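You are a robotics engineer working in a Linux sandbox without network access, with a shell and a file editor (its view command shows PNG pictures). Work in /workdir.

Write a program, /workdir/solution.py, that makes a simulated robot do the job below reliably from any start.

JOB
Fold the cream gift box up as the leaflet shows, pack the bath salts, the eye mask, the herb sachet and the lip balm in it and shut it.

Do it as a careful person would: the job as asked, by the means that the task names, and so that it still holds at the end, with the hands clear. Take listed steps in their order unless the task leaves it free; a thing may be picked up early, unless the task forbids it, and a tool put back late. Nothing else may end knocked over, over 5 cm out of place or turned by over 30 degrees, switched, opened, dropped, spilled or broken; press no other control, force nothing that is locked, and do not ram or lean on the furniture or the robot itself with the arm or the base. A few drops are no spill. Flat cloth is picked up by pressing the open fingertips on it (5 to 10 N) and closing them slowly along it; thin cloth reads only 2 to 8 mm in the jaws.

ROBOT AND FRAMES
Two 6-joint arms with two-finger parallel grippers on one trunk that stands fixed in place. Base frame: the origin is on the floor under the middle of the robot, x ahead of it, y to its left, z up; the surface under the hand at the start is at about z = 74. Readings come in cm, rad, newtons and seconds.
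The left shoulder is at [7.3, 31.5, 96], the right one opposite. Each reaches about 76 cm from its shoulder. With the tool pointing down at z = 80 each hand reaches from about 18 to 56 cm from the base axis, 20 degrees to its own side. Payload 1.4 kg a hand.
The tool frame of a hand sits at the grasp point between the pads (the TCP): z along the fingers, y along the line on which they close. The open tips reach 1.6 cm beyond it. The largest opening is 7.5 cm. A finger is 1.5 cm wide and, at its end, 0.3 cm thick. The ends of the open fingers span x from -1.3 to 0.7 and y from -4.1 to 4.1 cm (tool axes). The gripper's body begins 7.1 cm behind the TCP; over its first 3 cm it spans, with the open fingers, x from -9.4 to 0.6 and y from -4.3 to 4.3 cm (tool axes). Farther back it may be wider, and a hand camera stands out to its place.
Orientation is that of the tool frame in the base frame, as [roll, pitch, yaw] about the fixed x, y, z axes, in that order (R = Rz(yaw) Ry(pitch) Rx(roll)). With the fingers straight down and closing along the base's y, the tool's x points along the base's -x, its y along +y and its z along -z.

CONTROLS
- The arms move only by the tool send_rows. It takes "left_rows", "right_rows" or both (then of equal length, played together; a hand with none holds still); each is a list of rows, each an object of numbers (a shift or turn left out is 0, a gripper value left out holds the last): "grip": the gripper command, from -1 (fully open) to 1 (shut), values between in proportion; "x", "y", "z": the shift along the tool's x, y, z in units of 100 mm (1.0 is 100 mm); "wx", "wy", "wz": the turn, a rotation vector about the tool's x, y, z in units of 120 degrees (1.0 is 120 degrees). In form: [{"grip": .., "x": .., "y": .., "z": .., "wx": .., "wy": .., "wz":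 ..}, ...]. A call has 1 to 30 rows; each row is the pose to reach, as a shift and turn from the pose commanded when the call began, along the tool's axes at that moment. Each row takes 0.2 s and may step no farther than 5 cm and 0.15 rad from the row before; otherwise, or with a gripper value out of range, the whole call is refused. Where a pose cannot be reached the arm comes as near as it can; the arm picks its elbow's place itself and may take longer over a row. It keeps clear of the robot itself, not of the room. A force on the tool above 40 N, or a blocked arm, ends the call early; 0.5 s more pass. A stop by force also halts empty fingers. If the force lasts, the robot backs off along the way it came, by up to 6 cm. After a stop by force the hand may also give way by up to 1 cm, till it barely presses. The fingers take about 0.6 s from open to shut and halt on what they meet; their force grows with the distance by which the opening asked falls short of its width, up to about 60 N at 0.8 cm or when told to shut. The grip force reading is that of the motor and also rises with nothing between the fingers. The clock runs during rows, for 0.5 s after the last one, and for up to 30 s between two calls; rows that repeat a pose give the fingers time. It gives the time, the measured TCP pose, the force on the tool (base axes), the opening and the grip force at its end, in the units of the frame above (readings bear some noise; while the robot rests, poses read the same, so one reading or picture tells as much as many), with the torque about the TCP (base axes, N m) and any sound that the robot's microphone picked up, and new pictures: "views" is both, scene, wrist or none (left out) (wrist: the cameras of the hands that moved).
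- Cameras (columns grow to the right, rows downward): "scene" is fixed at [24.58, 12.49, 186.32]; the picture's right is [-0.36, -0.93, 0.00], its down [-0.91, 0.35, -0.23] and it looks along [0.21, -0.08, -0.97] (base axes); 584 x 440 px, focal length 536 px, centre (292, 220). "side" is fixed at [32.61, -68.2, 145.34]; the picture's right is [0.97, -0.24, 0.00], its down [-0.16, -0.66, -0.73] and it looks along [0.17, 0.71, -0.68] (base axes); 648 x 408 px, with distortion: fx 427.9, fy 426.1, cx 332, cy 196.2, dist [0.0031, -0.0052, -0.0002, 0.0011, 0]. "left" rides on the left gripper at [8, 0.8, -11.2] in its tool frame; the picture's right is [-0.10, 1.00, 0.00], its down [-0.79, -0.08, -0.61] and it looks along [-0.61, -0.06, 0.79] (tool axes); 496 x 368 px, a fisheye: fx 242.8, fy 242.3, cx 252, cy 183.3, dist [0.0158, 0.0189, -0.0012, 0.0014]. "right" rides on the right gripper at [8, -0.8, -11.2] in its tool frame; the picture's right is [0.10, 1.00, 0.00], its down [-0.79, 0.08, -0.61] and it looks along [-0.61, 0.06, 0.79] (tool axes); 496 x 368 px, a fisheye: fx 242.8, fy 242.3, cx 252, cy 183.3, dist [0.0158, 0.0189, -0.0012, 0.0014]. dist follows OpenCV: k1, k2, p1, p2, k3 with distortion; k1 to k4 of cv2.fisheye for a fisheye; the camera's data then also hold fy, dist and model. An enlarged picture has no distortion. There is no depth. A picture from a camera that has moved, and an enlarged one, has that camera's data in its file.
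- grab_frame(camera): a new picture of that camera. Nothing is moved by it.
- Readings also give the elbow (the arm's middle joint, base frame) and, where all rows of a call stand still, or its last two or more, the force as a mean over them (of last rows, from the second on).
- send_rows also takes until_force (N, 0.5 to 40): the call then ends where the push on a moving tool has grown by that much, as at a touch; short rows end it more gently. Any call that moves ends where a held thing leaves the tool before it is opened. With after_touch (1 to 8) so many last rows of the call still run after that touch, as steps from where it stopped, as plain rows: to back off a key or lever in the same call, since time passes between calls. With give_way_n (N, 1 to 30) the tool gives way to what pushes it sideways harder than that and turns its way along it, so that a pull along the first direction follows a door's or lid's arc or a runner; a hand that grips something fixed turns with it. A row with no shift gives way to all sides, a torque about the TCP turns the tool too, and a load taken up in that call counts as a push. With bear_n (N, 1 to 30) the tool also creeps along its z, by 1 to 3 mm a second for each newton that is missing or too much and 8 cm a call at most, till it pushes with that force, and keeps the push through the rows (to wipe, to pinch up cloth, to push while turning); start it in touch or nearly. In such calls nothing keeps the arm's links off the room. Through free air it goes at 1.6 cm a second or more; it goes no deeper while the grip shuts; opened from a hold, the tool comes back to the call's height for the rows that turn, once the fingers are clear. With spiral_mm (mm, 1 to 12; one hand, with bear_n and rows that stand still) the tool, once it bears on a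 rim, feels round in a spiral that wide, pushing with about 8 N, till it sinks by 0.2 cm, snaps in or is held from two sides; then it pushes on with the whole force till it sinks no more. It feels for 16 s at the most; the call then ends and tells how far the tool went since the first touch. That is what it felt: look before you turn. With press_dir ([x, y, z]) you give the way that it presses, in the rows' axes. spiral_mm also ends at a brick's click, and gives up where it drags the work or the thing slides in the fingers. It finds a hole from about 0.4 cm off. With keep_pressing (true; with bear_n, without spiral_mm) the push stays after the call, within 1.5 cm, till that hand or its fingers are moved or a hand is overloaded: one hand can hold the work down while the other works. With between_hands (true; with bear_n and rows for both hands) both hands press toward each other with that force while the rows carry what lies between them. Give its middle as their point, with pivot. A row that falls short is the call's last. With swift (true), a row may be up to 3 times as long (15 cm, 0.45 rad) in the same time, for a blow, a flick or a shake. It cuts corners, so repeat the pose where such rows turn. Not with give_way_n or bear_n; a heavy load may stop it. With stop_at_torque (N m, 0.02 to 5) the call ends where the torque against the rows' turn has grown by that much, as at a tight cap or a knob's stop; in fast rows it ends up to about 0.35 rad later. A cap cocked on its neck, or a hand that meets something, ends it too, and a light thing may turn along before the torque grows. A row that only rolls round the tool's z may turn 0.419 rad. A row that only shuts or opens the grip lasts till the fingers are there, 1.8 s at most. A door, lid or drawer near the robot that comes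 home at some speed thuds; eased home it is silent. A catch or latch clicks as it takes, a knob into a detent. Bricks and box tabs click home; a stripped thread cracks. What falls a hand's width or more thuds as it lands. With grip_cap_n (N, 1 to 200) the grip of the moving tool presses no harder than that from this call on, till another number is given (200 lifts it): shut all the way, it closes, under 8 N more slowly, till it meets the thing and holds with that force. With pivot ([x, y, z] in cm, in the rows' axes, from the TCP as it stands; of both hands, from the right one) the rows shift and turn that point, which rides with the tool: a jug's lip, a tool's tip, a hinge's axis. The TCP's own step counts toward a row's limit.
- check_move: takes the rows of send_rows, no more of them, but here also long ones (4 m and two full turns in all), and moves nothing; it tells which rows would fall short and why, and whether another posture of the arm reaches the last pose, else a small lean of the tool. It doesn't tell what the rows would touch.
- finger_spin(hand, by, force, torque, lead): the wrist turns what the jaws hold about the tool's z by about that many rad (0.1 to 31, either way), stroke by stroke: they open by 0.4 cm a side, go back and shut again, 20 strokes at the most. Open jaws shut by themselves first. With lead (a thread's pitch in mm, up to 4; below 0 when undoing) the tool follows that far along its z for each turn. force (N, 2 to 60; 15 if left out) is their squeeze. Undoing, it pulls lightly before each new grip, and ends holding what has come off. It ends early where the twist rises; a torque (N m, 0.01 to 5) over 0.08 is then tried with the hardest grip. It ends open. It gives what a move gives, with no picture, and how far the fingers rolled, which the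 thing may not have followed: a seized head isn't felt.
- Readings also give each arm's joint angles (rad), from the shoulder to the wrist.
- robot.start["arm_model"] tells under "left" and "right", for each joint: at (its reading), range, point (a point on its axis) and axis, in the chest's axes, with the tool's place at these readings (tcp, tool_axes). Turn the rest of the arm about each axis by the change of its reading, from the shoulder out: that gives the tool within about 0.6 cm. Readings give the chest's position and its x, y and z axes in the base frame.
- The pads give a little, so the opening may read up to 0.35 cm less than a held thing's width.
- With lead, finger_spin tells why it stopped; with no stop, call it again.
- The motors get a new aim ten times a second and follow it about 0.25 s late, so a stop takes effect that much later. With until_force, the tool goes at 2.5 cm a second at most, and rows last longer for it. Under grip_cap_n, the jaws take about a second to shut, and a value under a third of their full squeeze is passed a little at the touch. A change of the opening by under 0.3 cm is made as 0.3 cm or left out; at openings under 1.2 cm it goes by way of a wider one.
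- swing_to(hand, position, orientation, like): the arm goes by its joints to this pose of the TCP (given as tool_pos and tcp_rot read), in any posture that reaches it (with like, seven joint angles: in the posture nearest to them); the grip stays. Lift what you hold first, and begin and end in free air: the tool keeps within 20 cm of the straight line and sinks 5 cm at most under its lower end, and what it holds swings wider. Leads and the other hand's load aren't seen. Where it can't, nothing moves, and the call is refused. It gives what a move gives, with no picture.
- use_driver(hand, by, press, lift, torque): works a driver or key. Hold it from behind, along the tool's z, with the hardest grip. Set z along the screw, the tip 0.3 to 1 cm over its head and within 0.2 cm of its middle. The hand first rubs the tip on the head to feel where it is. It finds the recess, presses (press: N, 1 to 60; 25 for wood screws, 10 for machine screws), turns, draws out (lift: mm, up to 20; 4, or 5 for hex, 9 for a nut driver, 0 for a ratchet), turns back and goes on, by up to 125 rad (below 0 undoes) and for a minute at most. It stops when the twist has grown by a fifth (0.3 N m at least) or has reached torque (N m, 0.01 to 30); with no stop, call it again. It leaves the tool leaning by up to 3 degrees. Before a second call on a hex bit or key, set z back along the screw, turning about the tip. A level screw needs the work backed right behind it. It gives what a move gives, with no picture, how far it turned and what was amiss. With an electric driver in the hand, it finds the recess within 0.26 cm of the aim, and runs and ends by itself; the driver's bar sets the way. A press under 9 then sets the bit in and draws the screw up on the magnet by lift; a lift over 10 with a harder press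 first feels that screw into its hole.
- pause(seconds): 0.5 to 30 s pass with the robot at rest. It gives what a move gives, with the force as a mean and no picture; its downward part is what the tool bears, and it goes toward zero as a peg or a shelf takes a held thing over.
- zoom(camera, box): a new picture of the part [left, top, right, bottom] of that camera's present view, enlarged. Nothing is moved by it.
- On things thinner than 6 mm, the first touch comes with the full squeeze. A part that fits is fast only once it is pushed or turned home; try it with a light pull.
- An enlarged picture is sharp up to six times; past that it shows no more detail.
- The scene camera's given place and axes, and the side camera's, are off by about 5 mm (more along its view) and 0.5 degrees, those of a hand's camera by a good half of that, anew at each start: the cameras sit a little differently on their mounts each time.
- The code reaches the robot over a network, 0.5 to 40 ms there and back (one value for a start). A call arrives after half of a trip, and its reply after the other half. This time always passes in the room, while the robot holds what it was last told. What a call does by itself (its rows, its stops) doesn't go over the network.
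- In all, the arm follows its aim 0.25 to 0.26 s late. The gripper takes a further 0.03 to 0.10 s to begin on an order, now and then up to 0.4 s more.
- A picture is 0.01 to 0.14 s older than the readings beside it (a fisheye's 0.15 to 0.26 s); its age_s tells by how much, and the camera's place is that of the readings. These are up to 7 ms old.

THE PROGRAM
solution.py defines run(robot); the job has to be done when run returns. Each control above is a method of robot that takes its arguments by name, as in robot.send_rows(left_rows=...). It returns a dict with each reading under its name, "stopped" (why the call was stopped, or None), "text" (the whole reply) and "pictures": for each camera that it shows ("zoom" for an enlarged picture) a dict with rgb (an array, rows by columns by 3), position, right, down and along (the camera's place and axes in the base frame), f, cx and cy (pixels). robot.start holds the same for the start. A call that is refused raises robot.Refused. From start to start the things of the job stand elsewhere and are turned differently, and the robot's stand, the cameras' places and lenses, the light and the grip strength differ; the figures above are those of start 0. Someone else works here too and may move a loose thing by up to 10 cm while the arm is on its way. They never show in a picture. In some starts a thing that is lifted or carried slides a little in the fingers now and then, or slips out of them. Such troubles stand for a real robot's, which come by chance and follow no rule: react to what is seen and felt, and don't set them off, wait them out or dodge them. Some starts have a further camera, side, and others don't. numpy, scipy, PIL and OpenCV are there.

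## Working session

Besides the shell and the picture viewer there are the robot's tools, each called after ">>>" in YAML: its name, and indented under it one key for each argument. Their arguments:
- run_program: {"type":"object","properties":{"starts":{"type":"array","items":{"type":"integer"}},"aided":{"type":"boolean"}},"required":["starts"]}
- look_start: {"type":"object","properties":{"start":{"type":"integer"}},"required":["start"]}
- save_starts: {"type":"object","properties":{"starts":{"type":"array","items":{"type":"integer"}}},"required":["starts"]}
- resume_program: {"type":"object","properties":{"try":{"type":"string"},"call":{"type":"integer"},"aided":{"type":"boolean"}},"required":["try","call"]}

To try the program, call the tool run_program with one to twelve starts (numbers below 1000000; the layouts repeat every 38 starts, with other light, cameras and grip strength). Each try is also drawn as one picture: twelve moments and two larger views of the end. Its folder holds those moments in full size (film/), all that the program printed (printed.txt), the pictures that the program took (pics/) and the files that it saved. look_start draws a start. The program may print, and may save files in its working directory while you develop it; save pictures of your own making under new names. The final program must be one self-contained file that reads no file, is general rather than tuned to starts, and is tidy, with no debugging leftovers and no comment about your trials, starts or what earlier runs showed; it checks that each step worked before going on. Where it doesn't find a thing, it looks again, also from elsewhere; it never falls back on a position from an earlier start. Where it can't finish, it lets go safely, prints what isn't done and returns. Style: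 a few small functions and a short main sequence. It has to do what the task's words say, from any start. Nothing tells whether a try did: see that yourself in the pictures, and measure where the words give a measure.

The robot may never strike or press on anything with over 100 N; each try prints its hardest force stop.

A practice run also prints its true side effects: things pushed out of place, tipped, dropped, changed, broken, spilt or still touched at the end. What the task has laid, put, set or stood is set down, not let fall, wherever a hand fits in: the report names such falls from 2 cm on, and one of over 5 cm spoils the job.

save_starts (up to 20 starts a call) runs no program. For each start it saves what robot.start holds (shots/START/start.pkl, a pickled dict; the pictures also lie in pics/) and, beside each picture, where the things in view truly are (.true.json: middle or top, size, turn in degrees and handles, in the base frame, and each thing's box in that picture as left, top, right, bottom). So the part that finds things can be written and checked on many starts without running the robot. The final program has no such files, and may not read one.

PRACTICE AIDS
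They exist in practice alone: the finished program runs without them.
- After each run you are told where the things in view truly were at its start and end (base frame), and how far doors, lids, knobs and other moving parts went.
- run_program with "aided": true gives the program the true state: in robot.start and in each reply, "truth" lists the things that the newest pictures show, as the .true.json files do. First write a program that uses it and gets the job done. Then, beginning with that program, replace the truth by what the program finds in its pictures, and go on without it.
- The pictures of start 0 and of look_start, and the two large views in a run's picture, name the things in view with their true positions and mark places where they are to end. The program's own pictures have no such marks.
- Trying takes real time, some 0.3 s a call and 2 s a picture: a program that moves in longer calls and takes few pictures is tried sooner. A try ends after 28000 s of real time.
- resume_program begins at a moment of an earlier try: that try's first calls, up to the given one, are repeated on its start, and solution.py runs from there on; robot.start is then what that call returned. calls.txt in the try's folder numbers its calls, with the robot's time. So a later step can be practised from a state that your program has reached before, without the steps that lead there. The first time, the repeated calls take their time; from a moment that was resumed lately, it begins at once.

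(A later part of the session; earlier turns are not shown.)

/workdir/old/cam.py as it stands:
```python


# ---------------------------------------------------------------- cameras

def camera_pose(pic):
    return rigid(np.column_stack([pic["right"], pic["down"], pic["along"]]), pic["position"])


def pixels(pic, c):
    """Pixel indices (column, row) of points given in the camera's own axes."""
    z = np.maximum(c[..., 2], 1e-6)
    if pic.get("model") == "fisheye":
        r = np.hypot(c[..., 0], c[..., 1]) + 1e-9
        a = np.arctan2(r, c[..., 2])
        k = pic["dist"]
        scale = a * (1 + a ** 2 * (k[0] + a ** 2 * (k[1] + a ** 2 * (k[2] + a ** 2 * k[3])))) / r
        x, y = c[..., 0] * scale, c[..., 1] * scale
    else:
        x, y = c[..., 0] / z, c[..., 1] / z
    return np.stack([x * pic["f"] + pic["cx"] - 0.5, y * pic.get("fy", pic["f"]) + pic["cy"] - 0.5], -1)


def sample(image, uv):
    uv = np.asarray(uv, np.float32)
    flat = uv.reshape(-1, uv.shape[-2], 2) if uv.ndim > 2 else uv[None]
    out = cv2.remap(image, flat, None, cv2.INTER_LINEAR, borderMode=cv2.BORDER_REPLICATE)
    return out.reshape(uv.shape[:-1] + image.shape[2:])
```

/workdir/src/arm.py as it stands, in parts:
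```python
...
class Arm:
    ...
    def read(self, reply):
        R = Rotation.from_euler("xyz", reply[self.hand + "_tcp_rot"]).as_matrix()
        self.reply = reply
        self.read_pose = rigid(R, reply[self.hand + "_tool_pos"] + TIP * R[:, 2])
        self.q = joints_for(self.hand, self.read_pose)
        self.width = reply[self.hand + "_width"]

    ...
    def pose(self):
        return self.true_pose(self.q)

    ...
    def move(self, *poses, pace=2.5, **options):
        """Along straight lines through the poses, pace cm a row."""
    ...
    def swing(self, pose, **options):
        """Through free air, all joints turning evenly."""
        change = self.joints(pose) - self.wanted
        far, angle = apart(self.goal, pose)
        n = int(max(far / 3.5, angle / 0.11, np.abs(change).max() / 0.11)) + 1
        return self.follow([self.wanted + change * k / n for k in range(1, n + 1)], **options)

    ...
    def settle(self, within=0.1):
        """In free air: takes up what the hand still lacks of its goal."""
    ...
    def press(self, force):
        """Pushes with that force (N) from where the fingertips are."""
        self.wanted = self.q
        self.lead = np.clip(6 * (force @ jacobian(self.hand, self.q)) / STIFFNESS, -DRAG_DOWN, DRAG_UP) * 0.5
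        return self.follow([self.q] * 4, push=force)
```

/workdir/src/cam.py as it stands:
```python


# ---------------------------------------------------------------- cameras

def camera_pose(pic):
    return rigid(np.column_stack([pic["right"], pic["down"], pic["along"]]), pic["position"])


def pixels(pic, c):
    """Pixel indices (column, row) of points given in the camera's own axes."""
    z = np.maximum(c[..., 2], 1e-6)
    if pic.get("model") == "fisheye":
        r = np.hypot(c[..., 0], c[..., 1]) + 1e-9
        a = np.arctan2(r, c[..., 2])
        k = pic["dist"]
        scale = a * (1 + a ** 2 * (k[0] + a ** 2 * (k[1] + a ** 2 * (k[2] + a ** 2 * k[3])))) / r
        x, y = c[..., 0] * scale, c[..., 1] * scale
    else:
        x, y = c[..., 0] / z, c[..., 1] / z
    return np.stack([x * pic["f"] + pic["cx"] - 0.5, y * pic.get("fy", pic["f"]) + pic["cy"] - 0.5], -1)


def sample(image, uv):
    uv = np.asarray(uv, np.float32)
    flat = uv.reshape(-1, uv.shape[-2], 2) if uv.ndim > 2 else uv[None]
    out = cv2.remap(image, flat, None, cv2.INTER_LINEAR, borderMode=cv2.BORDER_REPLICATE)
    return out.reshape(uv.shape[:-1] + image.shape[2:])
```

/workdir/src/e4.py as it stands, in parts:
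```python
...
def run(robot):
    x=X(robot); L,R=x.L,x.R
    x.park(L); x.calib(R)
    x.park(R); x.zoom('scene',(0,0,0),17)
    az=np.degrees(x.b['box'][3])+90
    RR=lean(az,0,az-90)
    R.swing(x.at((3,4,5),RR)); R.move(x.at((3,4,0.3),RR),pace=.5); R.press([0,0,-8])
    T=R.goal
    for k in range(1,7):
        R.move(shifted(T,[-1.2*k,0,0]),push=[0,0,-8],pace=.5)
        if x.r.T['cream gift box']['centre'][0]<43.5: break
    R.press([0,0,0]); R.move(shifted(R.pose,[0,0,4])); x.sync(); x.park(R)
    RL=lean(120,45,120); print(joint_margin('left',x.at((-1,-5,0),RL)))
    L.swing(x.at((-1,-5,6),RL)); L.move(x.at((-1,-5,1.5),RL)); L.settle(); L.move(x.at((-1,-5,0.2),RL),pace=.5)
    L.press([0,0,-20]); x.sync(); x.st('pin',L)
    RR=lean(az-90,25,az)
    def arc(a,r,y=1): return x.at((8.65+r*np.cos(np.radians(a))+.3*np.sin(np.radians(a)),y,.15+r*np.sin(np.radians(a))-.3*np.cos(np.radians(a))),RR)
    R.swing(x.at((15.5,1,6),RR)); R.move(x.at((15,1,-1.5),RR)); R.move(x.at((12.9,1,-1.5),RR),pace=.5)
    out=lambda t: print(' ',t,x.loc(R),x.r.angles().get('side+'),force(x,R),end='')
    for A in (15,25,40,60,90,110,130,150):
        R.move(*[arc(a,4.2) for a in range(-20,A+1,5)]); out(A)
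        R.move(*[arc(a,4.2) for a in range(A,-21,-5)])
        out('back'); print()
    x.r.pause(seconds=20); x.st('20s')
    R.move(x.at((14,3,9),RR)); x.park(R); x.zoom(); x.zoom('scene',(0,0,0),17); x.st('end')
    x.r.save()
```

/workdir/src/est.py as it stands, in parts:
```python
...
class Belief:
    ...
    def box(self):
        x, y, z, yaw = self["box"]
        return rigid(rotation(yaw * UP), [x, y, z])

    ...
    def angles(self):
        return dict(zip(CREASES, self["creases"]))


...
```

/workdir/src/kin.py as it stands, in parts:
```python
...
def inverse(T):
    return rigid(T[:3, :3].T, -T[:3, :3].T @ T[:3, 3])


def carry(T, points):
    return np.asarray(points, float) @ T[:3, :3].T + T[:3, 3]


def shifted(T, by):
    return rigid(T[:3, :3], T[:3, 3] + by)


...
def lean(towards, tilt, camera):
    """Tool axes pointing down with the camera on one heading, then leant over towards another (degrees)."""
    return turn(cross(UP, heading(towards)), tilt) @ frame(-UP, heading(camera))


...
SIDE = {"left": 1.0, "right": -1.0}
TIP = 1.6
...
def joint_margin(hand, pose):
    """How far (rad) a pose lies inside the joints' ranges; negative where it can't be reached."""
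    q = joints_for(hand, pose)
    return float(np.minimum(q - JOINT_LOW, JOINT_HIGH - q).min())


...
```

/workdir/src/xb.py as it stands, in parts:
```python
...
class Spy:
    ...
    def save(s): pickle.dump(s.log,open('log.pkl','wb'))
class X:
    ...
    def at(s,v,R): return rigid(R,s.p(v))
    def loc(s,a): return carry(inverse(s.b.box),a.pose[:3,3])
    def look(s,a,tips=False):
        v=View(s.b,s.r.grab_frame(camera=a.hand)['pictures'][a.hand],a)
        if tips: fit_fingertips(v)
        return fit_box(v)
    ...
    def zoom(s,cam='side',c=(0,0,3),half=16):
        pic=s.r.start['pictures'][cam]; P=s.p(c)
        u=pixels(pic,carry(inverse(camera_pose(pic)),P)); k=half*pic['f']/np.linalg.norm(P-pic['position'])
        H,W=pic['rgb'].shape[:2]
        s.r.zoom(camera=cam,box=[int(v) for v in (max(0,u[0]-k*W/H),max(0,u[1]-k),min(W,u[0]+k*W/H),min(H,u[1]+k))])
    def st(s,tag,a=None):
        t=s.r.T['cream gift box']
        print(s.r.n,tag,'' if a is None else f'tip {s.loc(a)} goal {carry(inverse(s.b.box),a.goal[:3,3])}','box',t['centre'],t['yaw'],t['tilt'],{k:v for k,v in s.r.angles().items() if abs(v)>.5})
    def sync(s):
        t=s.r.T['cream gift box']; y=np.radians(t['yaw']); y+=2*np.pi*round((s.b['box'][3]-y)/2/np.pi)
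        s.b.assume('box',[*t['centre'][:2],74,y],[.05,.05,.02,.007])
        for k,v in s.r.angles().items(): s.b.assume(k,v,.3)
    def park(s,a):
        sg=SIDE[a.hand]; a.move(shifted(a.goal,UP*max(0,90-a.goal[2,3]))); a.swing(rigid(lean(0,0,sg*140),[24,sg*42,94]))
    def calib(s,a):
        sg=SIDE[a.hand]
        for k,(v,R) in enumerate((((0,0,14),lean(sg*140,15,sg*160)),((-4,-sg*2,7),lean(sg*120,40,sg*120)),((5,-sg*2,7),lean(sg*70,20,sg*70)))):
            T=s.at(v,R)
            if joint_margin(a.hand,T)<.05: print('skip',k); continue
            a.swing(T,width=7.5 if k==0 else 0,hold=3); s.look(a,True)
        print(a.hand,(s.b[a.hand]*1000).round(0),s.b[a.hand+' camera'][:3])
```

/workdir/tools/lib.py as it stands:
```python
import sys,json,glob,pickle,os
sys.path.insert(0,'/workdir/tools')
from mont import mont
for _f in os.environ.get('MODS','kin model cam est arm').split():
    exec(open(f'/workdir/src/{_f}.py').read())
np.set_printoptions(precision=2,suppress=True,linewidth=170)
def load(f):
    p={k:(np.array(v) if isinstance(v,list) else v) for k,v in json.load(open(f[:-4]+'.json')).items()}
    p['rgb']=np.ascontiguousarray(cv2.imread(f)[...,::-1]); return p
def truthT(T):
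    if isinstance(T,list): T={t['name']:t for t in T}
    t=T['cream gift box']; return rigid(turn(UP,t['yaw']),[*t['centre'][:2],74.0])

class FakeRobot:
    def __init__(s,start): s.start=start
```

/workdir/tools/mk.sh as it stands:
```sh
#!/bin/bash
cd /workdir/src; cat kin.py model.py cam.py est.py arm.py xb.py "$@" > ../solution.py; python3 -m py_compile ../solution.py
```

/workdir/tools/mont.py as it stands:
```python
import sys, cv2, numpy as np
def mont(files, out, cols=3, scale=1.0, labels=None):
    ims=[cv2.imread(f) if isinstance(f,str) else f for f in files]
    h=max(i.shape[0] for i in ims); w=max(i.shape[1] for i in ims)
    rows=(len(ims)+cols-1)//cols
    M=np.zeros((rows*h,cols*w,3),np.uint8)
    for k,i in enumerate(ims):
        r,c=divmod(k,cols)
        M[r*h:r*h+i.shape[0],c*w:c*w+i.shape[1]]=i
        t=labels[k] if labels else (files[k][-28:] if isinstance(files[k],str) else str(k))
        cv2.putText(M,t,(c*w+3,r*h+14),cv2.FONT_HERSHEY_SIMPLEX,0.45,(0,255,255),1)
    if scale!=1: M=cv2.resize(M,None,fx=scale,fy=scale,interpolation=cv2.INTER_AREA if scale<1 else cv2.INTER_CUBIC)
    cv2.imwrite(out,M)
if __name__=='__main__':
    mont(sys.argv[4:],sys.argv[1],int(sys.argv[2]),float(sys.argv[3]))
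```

```bash
cd /workdir; cat > tools/log.py <<'E'
from lib import *
d=sorted(glob.glob('runs/%03d_*'%int(sys.argv[1])))[0]
L=pickle.load(open(d+'/log.pkl','rb')); T={}
for k,r in enumerate(L):
    T.update({t['name']:t for t in r.get('truth',[])}); Tb=truthT(T)
    if int(sys.argv[2])<=k<=int(sys.argv[3]):
        o=[]
        for h in sys.argv[4:] or SIDE:
            if h+'_tcp_rot' not in r: continue
            R=Rotation.from_euler('xyz',r[h+'_tcp_rot']).as_matrix()
            o+=[carry(inverse(Tb),r[h+'_tool_pos']+TIP*R[:,2]),(Tb[:3,:3].T@r[h+'_force']).round(1)]
        b=T['cream gift box']
        print(k,r.get('clock'),*o,b['centre'],b['yaw'],{n[15:]:t['now'] for n,t in T.items() if abs(t.get('now',0))>.5})
E
python3 tools/log.py 17 26 38; python3 tools/mont.py v/a.png 3 0.8 runs/017_start18/film/0[3-5]*.png
```

```text
26 40.4 [-1.02 -4.99  1.57] [ 2.3 -6.8  1.8] [24.13 15.04 19.86] [-2.6  2.   0.9] [43.1, -20.6, 74.2] -164.0 {}
27 41.6 [-1.18 -4.82  1.6 ] [ 1.8 -3.2  4.2] [24.35 14.35 19.86] [-3.1  2.   1.6] [43.5, -21.2, 74.2] -164.0 {}
28 42.9 [-0.97 -5.3   0.76] [ 0.5 -4.8 23.6] [24.35 14.35 19.86] [-1.6  1.   0.8] [43.5, -21.2, 74.1] -164.0 {}
29 46.0 [-0.95 -5.28  0.75] [ 1.2 -3.9 22.6] [15.27  0.79  6.18] [-4.1 -0.4 -0.5] [43.5, -21.2, 74.1] -164.0 {}
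30 47.3 [-0.94 -5.28  0.75] [ 1.4 -3.5 22.6] [15.31  0.84 -1.38] [ 0.7 -0.1  2.6] [43.5, -21.2, 74.1] -164.0 {}
31 48.8 [-0.93 -5.28  0.75] [ 1.  -3.8 22.4] [13.29  0.8  -1.6 ] [ 3.  -1.7  0.3] [43.5, -21.2, 74.1] -164.0 {}
32 51.0 [-0.94 -5.27  0.75] [ 1.6 -4.1 21.8] [13.17  0.68  0.97] [ 0.8  0.2 -2.4] [43.5, -21.2, 74.1] -164.0 {'right side': 1.2}
33 52.5 [-0.94 -5.27  0.75] [ 1.  -3.3 22.6] [13.14  0.69  0.98] [ 1.6  0.3 -1.9] [43.5, -21.2, 74.1] -164.0 {'right side': 1.2}
34 54.6 [-0.86 -5.37  1.09] [ 1.3 -3.9 22.4] [11.91  1.17 -0.85] [13.  -4.9 23. ] [43.1, -21.8, 75.4] -168.0 {'front wall': 9.4, 'right side': -40.6, 'right back ear': 1.6, 'left front ear': 8.8, 'back wall': -1.3}
35 56.2 [-0.85 -5.37  1.08] [ 0.2 -3.7 21.6] [11.92  1.17 -0.85] [11.9 -3.8 21.7] [43.1, -21.8, 75.4] -168.0 {'front wall': 9.4, 'right side': -40.8, 'right back ear': 1.6, 'left front ear': 8.8, 'back wall': -1.3}
36 58.7 [-0.82 -5.39  0.79] [ 1.  -2.4 19.1] [11.77  0.73  2.07] [ 0.4 -0.7 -3.5] [43.3, -21.9, 74.3] -167.0 {'front wall': 1.4, 'right side': -7.0, 'right back ear': 1.3, 'left front ear': 1.4, 'back wall': -1.8}
37 60.2 [-0.83 -5.38  0.79] [ 0.7 -2.3 19.7] [11.73  0.72  2.1 ] [ 0.6 -0.9 -3.7] [43.3, -21.9, 74.3] -167.0 {'front wall': 1.4, 'right side': -6.9, 'right back ear': 1.3, 'left front ear': 1.4, 'back wall': -1.8}
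38 62.8 [-0.77 -5.49  1.02] [ 0.4 -2.6 19.5] [11.7   1.35 -1.09] [ 9.8 -1.6 17.9] [42.9, -22.4, 75.3] -171.0 {'front wall': 8.1, 'right side': -45.5, 'right back ear': 1.3, 'left front ear': 7.6, 'back wall': -1.7}
```

View /workdir/v/a.png

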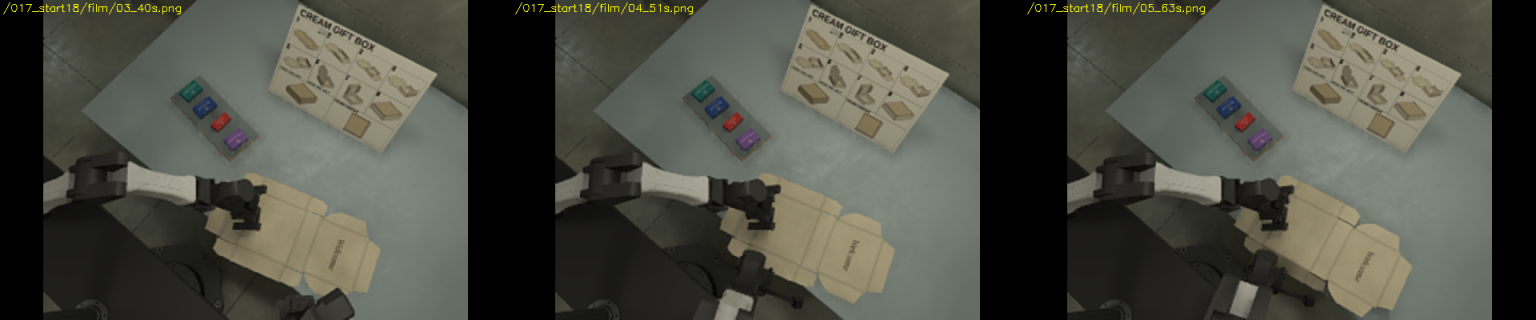

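```bash
cd /workdir
python3 - <<'E'
s=open('src/e4.py').read()
s=s.replace("L.swing(x.at((-1,-5,6),RL)); L.move(x.at((-1,-5,1.5),RL)); L.settle(); L.move(x.at((-1,-5,0.2),RL),pace=.5)","L.swing(x.at((3,-3,6),RL),width=0); L.move(x.at((3,-3,1.5),RL)); L.settle(); L.move(x.at((3,-3,0.2),RL),pace=.5)")
s=s.replace("lean(az-90,25,az)","lean(az-90,42,az)").replace("x.at((15,1,-1.5),RR)); R.move(x.at((12.9,1,-1.5),RR),pace=.5)","x.at((15,1,-2.2),RR)); R.move(x.at((11.6,1,-2.2),RR),pace=.5)")
s=s.replace("""        R.move(*[arc(a,4.2) for a in range(-20,A+1,5)]); out(A)
        R.move(*[arc(a,4.2) for a in range(A,-21,-5)])
""","""        a0=max(-30,int(x.r.angles()['side+'])-45)
        R.move(*[arc(a,3.4) for a in range(a0,A+1,5)]); out(A)
        R.move(*[arc(a,3.4) for a in range(A,max(-31,A-80),-5)])
        if x.r.angles()['side+']<-5: break
""").replace("(15,25,40,60,90,110,130,150)","(-10,10,25,40,60,90,110,130,150)")
open('src/e4.py','w').write(s)
E
tools/mk.sh e4.py
```

```text
(no output)
```

>>> run_program:
  starts: [18]
  aided: true

```text
start 18: the program crashed; ended at 50 s after 32 calls; force stops 0; side effects: gift box is still touched; gift box right side is still touched; picture: runs/018_start18/film.png
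truly, at the start (base frame, cm): cream gift box middle [46.5, -20.7, 74.1], turned -165.0 degrees; bath salts middle [61.2, 27.7, 76.2], turned 174.0 degrees; cream gift box inside top [46.5, -20.8, 74.3], turned -165.0 degrees; eye mask middle [59.7, 20.2, 76.1], turned 169.0 degrees; herb sachet middle [57.4, 5.2, 76.1], turned 168.0 degrees; lip balm middle [58.9, 12.6, 76.2], turned 175.0 degrees; cream gift box right front ear middle [33.0, -13.5, 74.1], turned to -0.0 degrees (shut 90.0, open 0.0); cream gift box wall top middle [43.0, -8.0, 74.1], turned to -0.0 degrees (shut 90.0, open 0.0); cream gift box front wall middle [43.7, -10.7, 74.1], turned to -0.0 degrees (shut 90.0, open 0.0); cream gift box right side middle [35.8, -23.6, 74.1], turned to 0.0 degrees (shut 90.0, open 0.0); cream gift box inner wall middle [42.3, -5.3, 74.1], turned to 0.0 degrees (shut 90.0, open 0.0); cream gift box right back ear middle [38.5, -33.6, 74.1], turned to 0.0 degrees (shut 90.0, open 0.0); cream gift box left front ear middle [54.4, -7.6, 74.1], turned to -0.0 degrees (shut 90.0, open 0.0); cream gift box back wall middle [49.3, -30.7, 74.1], turned to -0.0 degrees (shut 90.0, open 0.0); cream gift box left side middle [57.2, -17.7, 74.1], turned to 0.0 degrees (shut 90.0, open 0.0); cream gift box left back ear middle [59.9, -27.7, 74.1], turned to 0.0 degrees (shut 90.0, open 0.0)
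truly, at the end (base frame, cm): cream gift box middle [43.2, -21.0, 74.1], turned -164.0 degrees; bath salts middle [61.2, 27.7, 76.2], turned 174.0 degrees; cream gift box inside top [43.3, -21.1, 74.3], turned -164.0 degrees; eye mask middle [59.7, 20.2, 76.1], turned 169.0 degrees; herb sachet middle [57.4, 5.2, 76.1], turned 168.0 degrees; lip balm middle [58.9, 12.6, 76.2], turned 175.0 degrees; cream gift box right side middle [32.6, -24.1, 74.1], turned to -0.0 degrees (shut 90.0, open 0.0); cream gift box front wall middle [40.3, -11.0, 74.2], turned to 0.0 degrees (shut 90.0, open 0.0); cream gift box wall top middle [39.5, -8.3, 74.2], turned to -0.0 degrees (shut 90.0, open 0.0); cream gift box right back ear middle [35.5, -34.0, 74.2], turned to 0.0 degrees (shut 90.0, open 0.0); cream gift box right front ear middle [29.6, -14.0, 74.1], turned to 0.0 degrees (shut 90.0, open 0.0); cream gift box inner wall middle [38.8, -5.7, 74.2], turned to -0.0 degrees (shut 90.0, open 0.0); cream gift box left side middle [53.9, -17.8, 74.2], turned to 0.0 degrees (shut 90.0, open 0.0); cream gift box left front ear middle [50.9, -7.8, 74.2], turned to 0.0 degrees (shut 90.0, open 0.0); cream gift box back wall middle [46.1, -30.9, 74.1], turned to 0.0 degrees (shut 90.0, open 0.0); cream gift box left back ear middle [56.8, -27.8, 74.2], turned to 0.0 degrees (shut 90.0, open 0.0)
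truly, parts that move: cream gift box right front ear turns from 90 (shut) to 0 (open) degrees: -0 at the start, -0 to -0 on the way, 0 at the end; cream gift box wall top turns from 90 (shut) to 0 (open) degrees: -0 at the start, -0 to -0 on the way, -0 at the end; cream gift box front wall turns from 90 (shut) to 0 (open) degrees: -0 at the start, -0 to -0 on the way, 0 at the end; cream gift box right side turns from 90 (shut) to 0 (open) degrees: 0 at the start, 0 to 0 on the way, -0 at the end; cream gift box inner wall turns from 90 (shut) to 0 (open) degrees: 0 at the start, 0 to 0 on the way, -0 at the end; cream gift box right back ear turns from 90 (shut) to 0 (open) degrees: 0 at the start, 0 to 0 on the way, 0 at the end; cream gift box left front ear turns from 90 (shut) to 0 (open) degrees: -0 at the start, -0 to -0 on the way, 0 at the end; cream gift box back wall turns from 90 (shut) to 0 (open) degrees: -0 at the start, -0 to -0 on the way, 0 at the end
right [ 10.  14. -16.  21.  23.   2.] [0.13 0.06 0.53]
1.0932239289559411
30 pin tip [ 2.99 -3.4   0.85] goal [ 2.85 -2.9   1.62] box [43.2, -21.0, 74.1] -164.0 0 {}
Traceback (most recent call last):
  File "solution.py", line 603, in run
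    R.swing(x.at((15.5,1,6),RR)); R.move(x.at((15,1,-2.2),RR)); R.move(x.at((11.6,1,-2.2),RR),pace=.5)
                                  ~~~~~~^^^^^^^^^^^^^^^^^^^^^^
  File "solution.py", line 478, in move
    return self.follow(path, **options)
           ~~~~~~~~~~~^^^^^^^^^^^^^^^^^
  File "solution.py", line 506, in follow
    raise Trouble(f"the {self.hand} arm was stopped: {self.reply['stopped'] or 'out of reach'}")
<run_path>.Trouble: the right arm was stopped: out of reach
```

```bash
cd /workdir
cat > src/e5.py <<'E'
def force(x,a):
    r=x.r.pause(seconds=.6); return (x.b.box[:3,:3].T@r[a.hand+'_force']).round(1)
def run(robot):
    x=X(robot); L,R=x.L,x.R
    x.park(R); x.calib(L); x.park(L); x.calib(R)
    R.swing(x.at((0,30,8),lean(-90,20,-90))); x.look(R)
    x.park(R); x.zoom('scene',(0,20,0),14)
    RL=lean(110,42,110)
    L.swing(x.at((0,17,6),RL)); L.move(x.at((0,17,1.5),RL)); L.settle(); L.move(x.at((0,17,0.2),RL),pace=.5)
    L.press([0,0,-28]); x.sync()
    az=np.degrees(x.b['box'][3])+90
    E=31.62; F=16
    RR=lean(az,10,az-90)
    at=lambda y,z: x.at((0,E+y,z),RR)
    ang=lambda: x.r.angles().get('flap')
    out=lambda t: print(' ',t,(x.loc(R)-[0,E,0])[1:],ang(),force(x,R)[1:],end='')
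    R.swing(at(1,4)); R.move(at(.6,.8)); R.settle(.05)
    R.move(at(.6,-.1),pace=.3,push=[0,0,-3]); out('down'); z0=x.loc(R)[2]
    R.move(at(.1,z0),pace=.2,push=x.d((0,-2,-3))); out('in')
    R.move(*[at(.1,z0)]*8,push=x.d((0,-F,-3))); out('push'); print(); y0=x.loc(R)[1]-E
    for a in (5,10,15,20,25,30,35,40):
        r=np.radians(a)
        R.move(at(y0-4*(1-np.cos(r)),z0+4*np.sin(r)),pace=.1,push=x.d((0,-F*np.cos(r),3-F*np.sin(r)))); out(a)
        if a==20: print()
        if ang()<a-15: break
    R.move(at(1.5,3),pace=.5); out('out'); print()
    def arc(a,r): return at(-4+r*np.cos(np.radians(a))+.3*np.sin(np.radians(a)),.15+r*np.sin(np.radians(a)))
    if ang()>6:
        RR=lean(az,45,az-90)
        R.move(at(1,2)); R.move(at(.8,.2)); R.settle(.05); R.move(at(-.7,.15),pace=.2); out('under'); print()
        for A in (45,60,90,110,130,150):
            a0=max(0,int(ang())-20)
            R.move(*[arc(a,3.2) for a in range(a0,A+1,5)]); out(A)
            R.move(*[arc(a,3.2) for a in range(A,max(-1,A-70),-5)]); out('back'); print()
        x.r.pause(seconds=20); out('20s')
    x.r.save()
E
tools/mk.sh e5.py
```

```text
(no output)
```

>>> run_program:
  starts: [22]
  aided: true

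```text
start 22: the program ran to its end; ended at 76 s after 50 calls; force stops 0; side effects: gift box lid is still touched; picture: runs/019_start22/film.png
truly, at the start (base frame, cm): cream gift box middle [43.4, -2.5, 74.1], turned 170.0 degrees; bath salts middle [50.8, 22.8, 76.2], turned 41.0 degrees; cream gift box inside top [43.4, -2.7, 74.3], turned 170.0 degrees; eye mask middle [46.4, 29.1, 76.1], turned 36.0 degrees; herb sachet middle [37.1, 41.1, 76.1], turned 35.0 degrees; lip balm middle [41.5, 34.8, 76.2], turned 42.0 degrees; cream gift box right side middle [32.5, -0.6, 74.1], turned to 0.0 degrees (shut 90.0, open 0.0); cream gift box right back ear middle [30.7, -10.8, 74.1], turned to 0.0 degrees (shut 90.0, open 0.0); cream gift box right front ear middle [34.3, 9.7, 74.1], turned to -0.0 degrees (shut 90.0, open 0.0); gift board middle [43.8, 31.8, 74.6], turned 38.0 degrees; cream gift box back wall middle [41.6, -12.7, 74.1], turned to -0.0 degrees (shut 90.0, open 0.0); cream gift box front wall middle [45.2, 7.7, 74.1], turned to -0.0 degrees (shut 90.0, open 0.0); cream gift box right lid wing middle [29.9, -21.0, 74.1], turned to 0.0 degrees (shut 90.0, open 0.0); cream gift box wall top middle [45.7, 10.4, 74.1], turned to -0.0 degrees (shut 90.0, open 0.0); cream gift box inner wall middle [46.2, 13.1, 74.1], turned to 0.0 degrees (shut 90.0, open 0.0); cream gift box lid middle [39.9, -22.4, 74.1], turned to 0.0 degrees (shut 90.0, open 0.0)
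truly, at the end (base frame, cm): cream gift box middle [43.4, -2.5, 74.2], turned 170.0 degrees; bath salts middle [50.8, 22.8, 76.2], turned 41.0 degrees; cream gift box inside top [43.4, -2.7, 74.3], turned 170.0 degrees; eye mask middle [46.4, 29.1, 76.1], turned 36.0 degrees; herb sachet middle [37.1, 41.1, 76.1], turned 35.0 degrees; lip balm middle [41.5, 34.8, 76.2], turned 42.0 degrees; cream gift box lid middle [39.9, -22.5, 74.1], turned to 0.0 degrees (shut 90.0, open 0.0); cream gift box back wall middle [41.6, -12.8, 74.1], turned to -0.0 degrees (shut 90.0, open 0.0); cream gift box lid flap middle [38.3, -31.7, 74.2], turned to 2.2 degrees (shut 90.0, open 0.0); cream gift box right lid wing middle [29.9, -21.0, 74.2], turned to 0.1 degrees (shut 90.0, open 0.0); cream gift box left lid wing middle [49.8, -24.5, 74.2], turned to 0.1 degrees (shut 90.0, open 0.0); cream gift box right back ear middle [30.7, -10.8, 74.2], turned to -0.0 degrees (shut 90.0, open 0.0); cream gift box left back ear middle [52.6, -14.6, 74.2], turned to -0.0 degrees (shut 90.0, open 0.0); cream gift box right side middle [32.5, -0.6, 74.2], turned to -0.0 degrees (shut 90.0, open 0.0); cream gift box left side middle [54.4, -4.5, 74.2], turned to 0.0 degrees (shut 90.0, open 0.0); cream gift box front wall middle [45.2, 7.7, 74.2], turned to 0.0 degrees (shut 90.0, open 0.0)
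truly, parts that move: cream gift box right side turns from 90 (shut) to 0 (open) degrees: 0 at the start, 0 to 0 on the way, -0 at the end; cream gift box right back ear turns from 90 (shut) to 0 (open) degrees: 0 at the start, 0 to 0 on the way, -0 at the end; cream gift box right front ear turns from 90 (shut) to 0 (open) degrees: -0 at the start, -0 to -0 on the way, -0 at the end; cream gift box back wall turns from 90 (shut) to 0 (open) degrees: -0 at the start, -0 to -0 on the way, -0 at the end; cream gift box front wall turns from 90 (shut) to 0 (open) degrees: -0 at the start, -0 to -0 on the way, 0 at the end; cream gift box right lid wing turns from 90 (shut) to 0 (open) degrees: 0 at the start, 0 to 0.1 on the way, 0.1 at the end; cream gift box wall top turns from 90 (shut) to 0 (open) degrees: -0 at the start, -0 to -0 on the way, -0 at the end; cream gift box inner wall turns from 90 (shut) to 0 (open) degrees: 0 at the start, 0 to 0 on the way, 0 at the end
left [-11.   9.  -3.  16.  -6. -20.] [ 0.14  0.3  -0.35]
right [ -0.  -8.  17. -10.   2.  -1.] [-0.25  0.21 -0.47]
  down [ 0.83 -0.09] 0.0 [0.4 6.3]  in [ 0.5  -0.09] 0.0 [4.5 6.2]  push [-0.27 -0.01] -0.0 [15.7  4.8]
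  5 [-0.39  0.6 ] 7.3 [18.5 -0.5]  10 [-0.38  0.8 ] 10.0 [16.5 -1.5]  15 [-0.42  0.89] 11.4 [16.8 -1.9]  20 [-0.46  1.15] 15.3 [15.6 -1.5]
  25 [-0.47  1.25] 16.1 [14.7 -1.5]  30 [-6.79  2.68] 2.2 [ 0.1 -1.8]  out [1.56 3.11] 2.2 [-0.1 -2.8]
```

```bash
cd /workdir
cat > src/e6.py <<'E'
def force(x,a):
    r=x.r.pause(seconds=.6); return (x.b.box[:3,:3].T@r[a.hand+'_force']).round(1)
def run(robot):
    x=X(robot); L,R=x.L,x.R
    x.park(R); x.calib(L); x.park(L); x.calib(R)
    x.park(R); x.zoom('scene',(0,0,0),17)
    RL=lean(115,40,115)
    L.swing(x.at((1,-3,6),RL)); L.move(x.at((1,-3,1.5),RL)); L.settle(); L.move(x.at((1,-3,0.2),RL),pace=.5)
    L.press([0,0,-25]); x.sync()
    az=np.degrees(x.b['box'][3])+90
    for s,tag in ((-1,'-'),(1,'+')):
        RR=lean(az,25,az); F=9; Y=4
        at=lambda r,z: x.at((s*(8.65+r),Y,z),RR)
        ang=lambda: x.r.angles().get('side'+tag)
        loc=lambda: np.array([s*x.loc(R)[0]-8.65,x.loc(R)[2]])
        out=lambda t: print(' ',t,loc(),ang(),end='')
        print('margin',joint_margin('right',at(5.5,0)))
        R.swing(at(6,7))
        for cycle in range(4):
            a0=ang(); r0=4.85*np.cos(np.radians(a0))
            R.move(at(r0+.7,1)); R.settle()
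            R.move(at(r0+.7,0),pace=.3,push=[0,0,-3]); out('down'); z0=loc()[1]
            R.move(at(r0+.2,z0),pace=.2,push=x.d((-s*3,0,-2))); 
            R.move(*[at(r0+.2,z0)]*5,push=x.d((-s*F,0,-2))); out('push'); r1=loc()[0]
            A=a0+(12 if a0<2.5 else 25 if a0<8 else 45)
            path=[at(r1+4.85*np.cos(np.radians(a))-r0,z0+4.85*(np.sin(np.radians(a))-np.sin(np.radians(a0)))) for a in np.linspace(a0,A,6)]
            R.move(*path[1:2],pace=.1,push=x.d((-s*F,0,0))); R.move(*path[2:],pace=.15,push=x.d((-s*F,0,0))); out('up'); print(force(x,R),end='')
            x.r.pause(seconds=15); out('held')
            R.move(shifted(R.goal,x.d((s*2.5,0,0))),pace=.4); out('out'); print()
            if ang()>15: break
        if ang()<15: continue
        def arc(a,r): return at(r*np.cos(np.radians(a))+.4*np.sin(np.radians(a)),.15+r*np.sin(np.radians(a)))
        R.move(at(6,.8))
        for A,t in (((75,0),(95,0),(115,0),(135,0),(135,15)) if s<0 else ((120,0),(120,5),(120,20),(150,0))):
            a0=max(10,int(ang())-25)
            R.move(*[arc(a,3.6) for a in range(a0,A+1,5)]); out(A); print(force(x,R),end='')
            if t: x.r.pause(seconds=t)
            R.move(*[arc(a,3.6) for a in range(A,max(9,A-70),-5)]); out('back'); print()
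        x.r.pause(seconds=20); out('20s'); print()
        R.move(shifted(R.goal,x.d((s*2,0,0)))); R.move(shifted(R.goal,[0,0,8]))
    x.park(R); x.zoom();x.zoom('scene',(0,0,0),17); x.st('end')
    x.r.save()
E
tools/mk.sh e6.py
```

```text
(no output)
```

>>> run_program:
  starts: [22]
  aided: true

```text
start 22: the program ran to its end; ended at 292 s after 120 calls; force stops 0; side effects: gift box is still touched; picture: runs/020_start22/film.png
truly, at the start (base frame, cm): cream gift box middle [43.4, -2.5, 74.1], turned 170.0 degrees; bath salts middle [50.8, 22.8, 76.2], turned 41.0 degrees; cream gift box inside top [43.4, -2.7, 74.3], turned 170.0 degrees; eye mask middle [46.4, 29.1, 76.1], turned 36.0 degrees; herb sachet middle [37.1, 41.1, 76.1], turned 35.0 degrees; lip balm middle [41.5, 34.8, 76.2], turned 42.0 degrees; cream gift box right side middle [32.5, -0.6, 74.1], turned to 0.0 degrees (shut 90.0, open 0.0); cream gift box right back ear middle [30.7, -10.8, 74.1], turned to 0.0 degrees (shut 90.0, open 0.0); cream gift box right front ear middle [34.3, 9.7, 74.1], turned to -0.0 degrees (shut 90.0, open 0.0); gift board middle [43.8, 31.8, 74.6], turned 38.0 degrees; cream gift box back wall middle [41.6, -12.7, 74.1], turned to -0.0 degrees (shut 90.0, open 0.0); cream gift box front wall middle [45.2, 7.7, 74.1], turned to -0.0 degrees (shut 90.0, open 0.0); cream gift box right lid wing middle [29.9, -21.0, 74.1], turned to 0.0 degrees (shut 90.0, open 0.0); cream gift box wall top middle [45.7, 10.4, 74.1], turned to -0.0 degrees (shut 90.0, open 0.0); cream gift box inner wall middle [46.2, 13.1, 74.1], turned to 0.0 degrees (shut 90.0, open 0.0); cream gift box lid middle [39.9, -22.4, 74.1], turned to 0.0 degrees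 (shut 90.0, open 0.0)
truly, at the end (base frame, cm): cream gift box middle [45.0, -2.7, 74.1], turned 176.0 degrees; bath salts middle [50.8, 22.8, 76.2], turned 41.0 degrees; cream gift box inside top [45.0, -2.9, 74.3], turned 176.0 degrees; eye mask middle [46.4, 29.1, 76.1], turned 36.0 degrees; herb sachet middle [37.1, 41.1, 76.1], turned 35.0 degrees; lip balm middle [41.5, 34.8, 76.2], turned 42.0 degrees; cream gift box front wall middle [45.8, 7.6, 74.2], turned to 0.1 degrees (shut 90.0, open 0.0); cream gift box wall top middle [46.0, 10.4, 74.2], turned to -0.0 degrees (shut 90.0, open 0.0); cream gift box right side middle [34.0, -1.9, 74.1], turned to 0.0 degrees (shut 90.0, open 0.0); cream gift box right front ear middle [34.7, 8.6, 74.2], turned to 0.0 degrees (shut 90.0, open 0.0); cream gift box inner wall middle [46.2, 13.1, 74.2], turned to -0.0 degrees (shut 90.0, open 0.0); cream gift box left side middle [56.1, -3.5, 74.2], turned to 1.1 degrees (shut 90.0, open 0.0); cream gift box left front ear middle [56.9, 6.9, 74.2], turned to 0.0 degrees (shut 90.0, open 0.0); cream gift box back wall middle [44.3, -13.1, 74.1], turned to 0.0 degrees (shut 90.0, open 0.0); cream gift box right back ear middle [33.2, -12.2, 74.2], turned to 0.0 degrees (shut 90.0, open 0.0); cream gift box left back ear middle [55.4, -13.8, 74.2], turned to 0.0 degrees (shut 90.0, open 0.0)
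truly, parts that move: cream gift box right side turns from 90 (shut) to 0 (open) degrees: 0 at the start, 0 to 0 on the way, 0 at the end; cream gift box right back ear turns from 90 (shut) to 0 (open) degrees: 0 at the start, 0 to 0 on the way, 0 at the end; cream gift box right front ear turns from 90 (shut) to 0 (open) degrees: -0 at the start, -0 to -0 on the way, 0 at the end; cream gift box back wall turns from 90 (shut) to 0 (open) degrees: -0 at the start, -0 to -0 on the way, 0 at the end; cream gift box front wall turns from 90 (shut) to 0 (open) degrees: -0 at the start, -0 to 0.1 on the way, 0.1 at the end; cream gift box right lid wing turns from 90 (shut) to 0 (open) degrees: 0 at the start, 0 to 0 on the way, 0 at the end; cream gift box wall top turns from 90 (shut) to 0 (open) degrees: -0 at the start, -0 to -0 on the way, -0 at the end; cream gift box inner wall turns from 90 (shut) to 0 (open) degrees: 0 at the start, 0 to 0 on the way, -0 at the end
left [-10.   9.  -4.  17.  -5. -22.] [ 0.14  0.29 -0.34]
right [-1. -8. 16. -9.  2. -1.] [-0.24  0.21 -0.48]
margin 0.45563545620961565
  down [5.44 0.16] 0.0  push [4.5  0.23] -0.0  up [4.49 0.41] 1.4[-11.3  -0.3  -1.9]  held [4.49 0.41] 1.3  out [7.   1.52] 1.3
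  down [5.38 0.13] 1.3  push [4.52 0.2 ] 1.3  up [4.48 0.3 ] 1.6[-9.1  1.9 -1.2]  held [4.48 0.3 ] 1.5  out [6.9  1.31] 1.2
  down [5.36 0.14] 1.2  push [4.51 0.15] 1.1  up [4.49 0.33] 1.6[-8.9  1.2 -2.5]  held [4.49 0.33] 1.5  out [6.72 1.32] 1.4
  down [5.41 0.17] 1.3  push [4.46 0.18] 1.3  up [4.45 0.52] 3.9[-12.4  -0.6  -2.3]  held [4.45 0.52] 4.1  out [6.89 1.27] 1.2
margin 0.7731402146811854
  down [5.72 0.2 ] 0.0  push [4.98 0.24] -0.0  up [-0.2  3.1] 0.0[-0.2  0.6 -3. ]  held [-0.2  3.1] 0.0  out [6.9  1.46] 0.0
  down [5.88 0.2 ] 0.0  push [3.89 0.22] -0.0  up [-1.35  3.07] -0.0[ 0.8 -0.2 -2. ]  held [-1.35  3.07] 0.0  out [5.81 1.43] 0.0
  down [5.63 0.18] 0.0  push [3.24 0.24] 0.0  up [-2.18  3.13] -0.0[-0.1 -0.4 -2.1]  held [-2.18  3.13] 0.0  out [5.04 1.53] 0.0
  down [5.78 0.21] 0.0  push [3.06 0.33] 0.0  up [-2.26  3.1 ] -0.0[ 0.3  0.1 -3. ]  held [-2.26  3.1 ] 0.0  out [4.94 1.51] 0.0
120 end  box [45.0, -2.7, 74.1] 176.0 0 {'side-': 1.1}
```

```bash
cd /workdir; python3 tools/mont.py v/a.png 4 0.6 runs/004_start7/pics/*zoom.png
```

```text
(no output)
```

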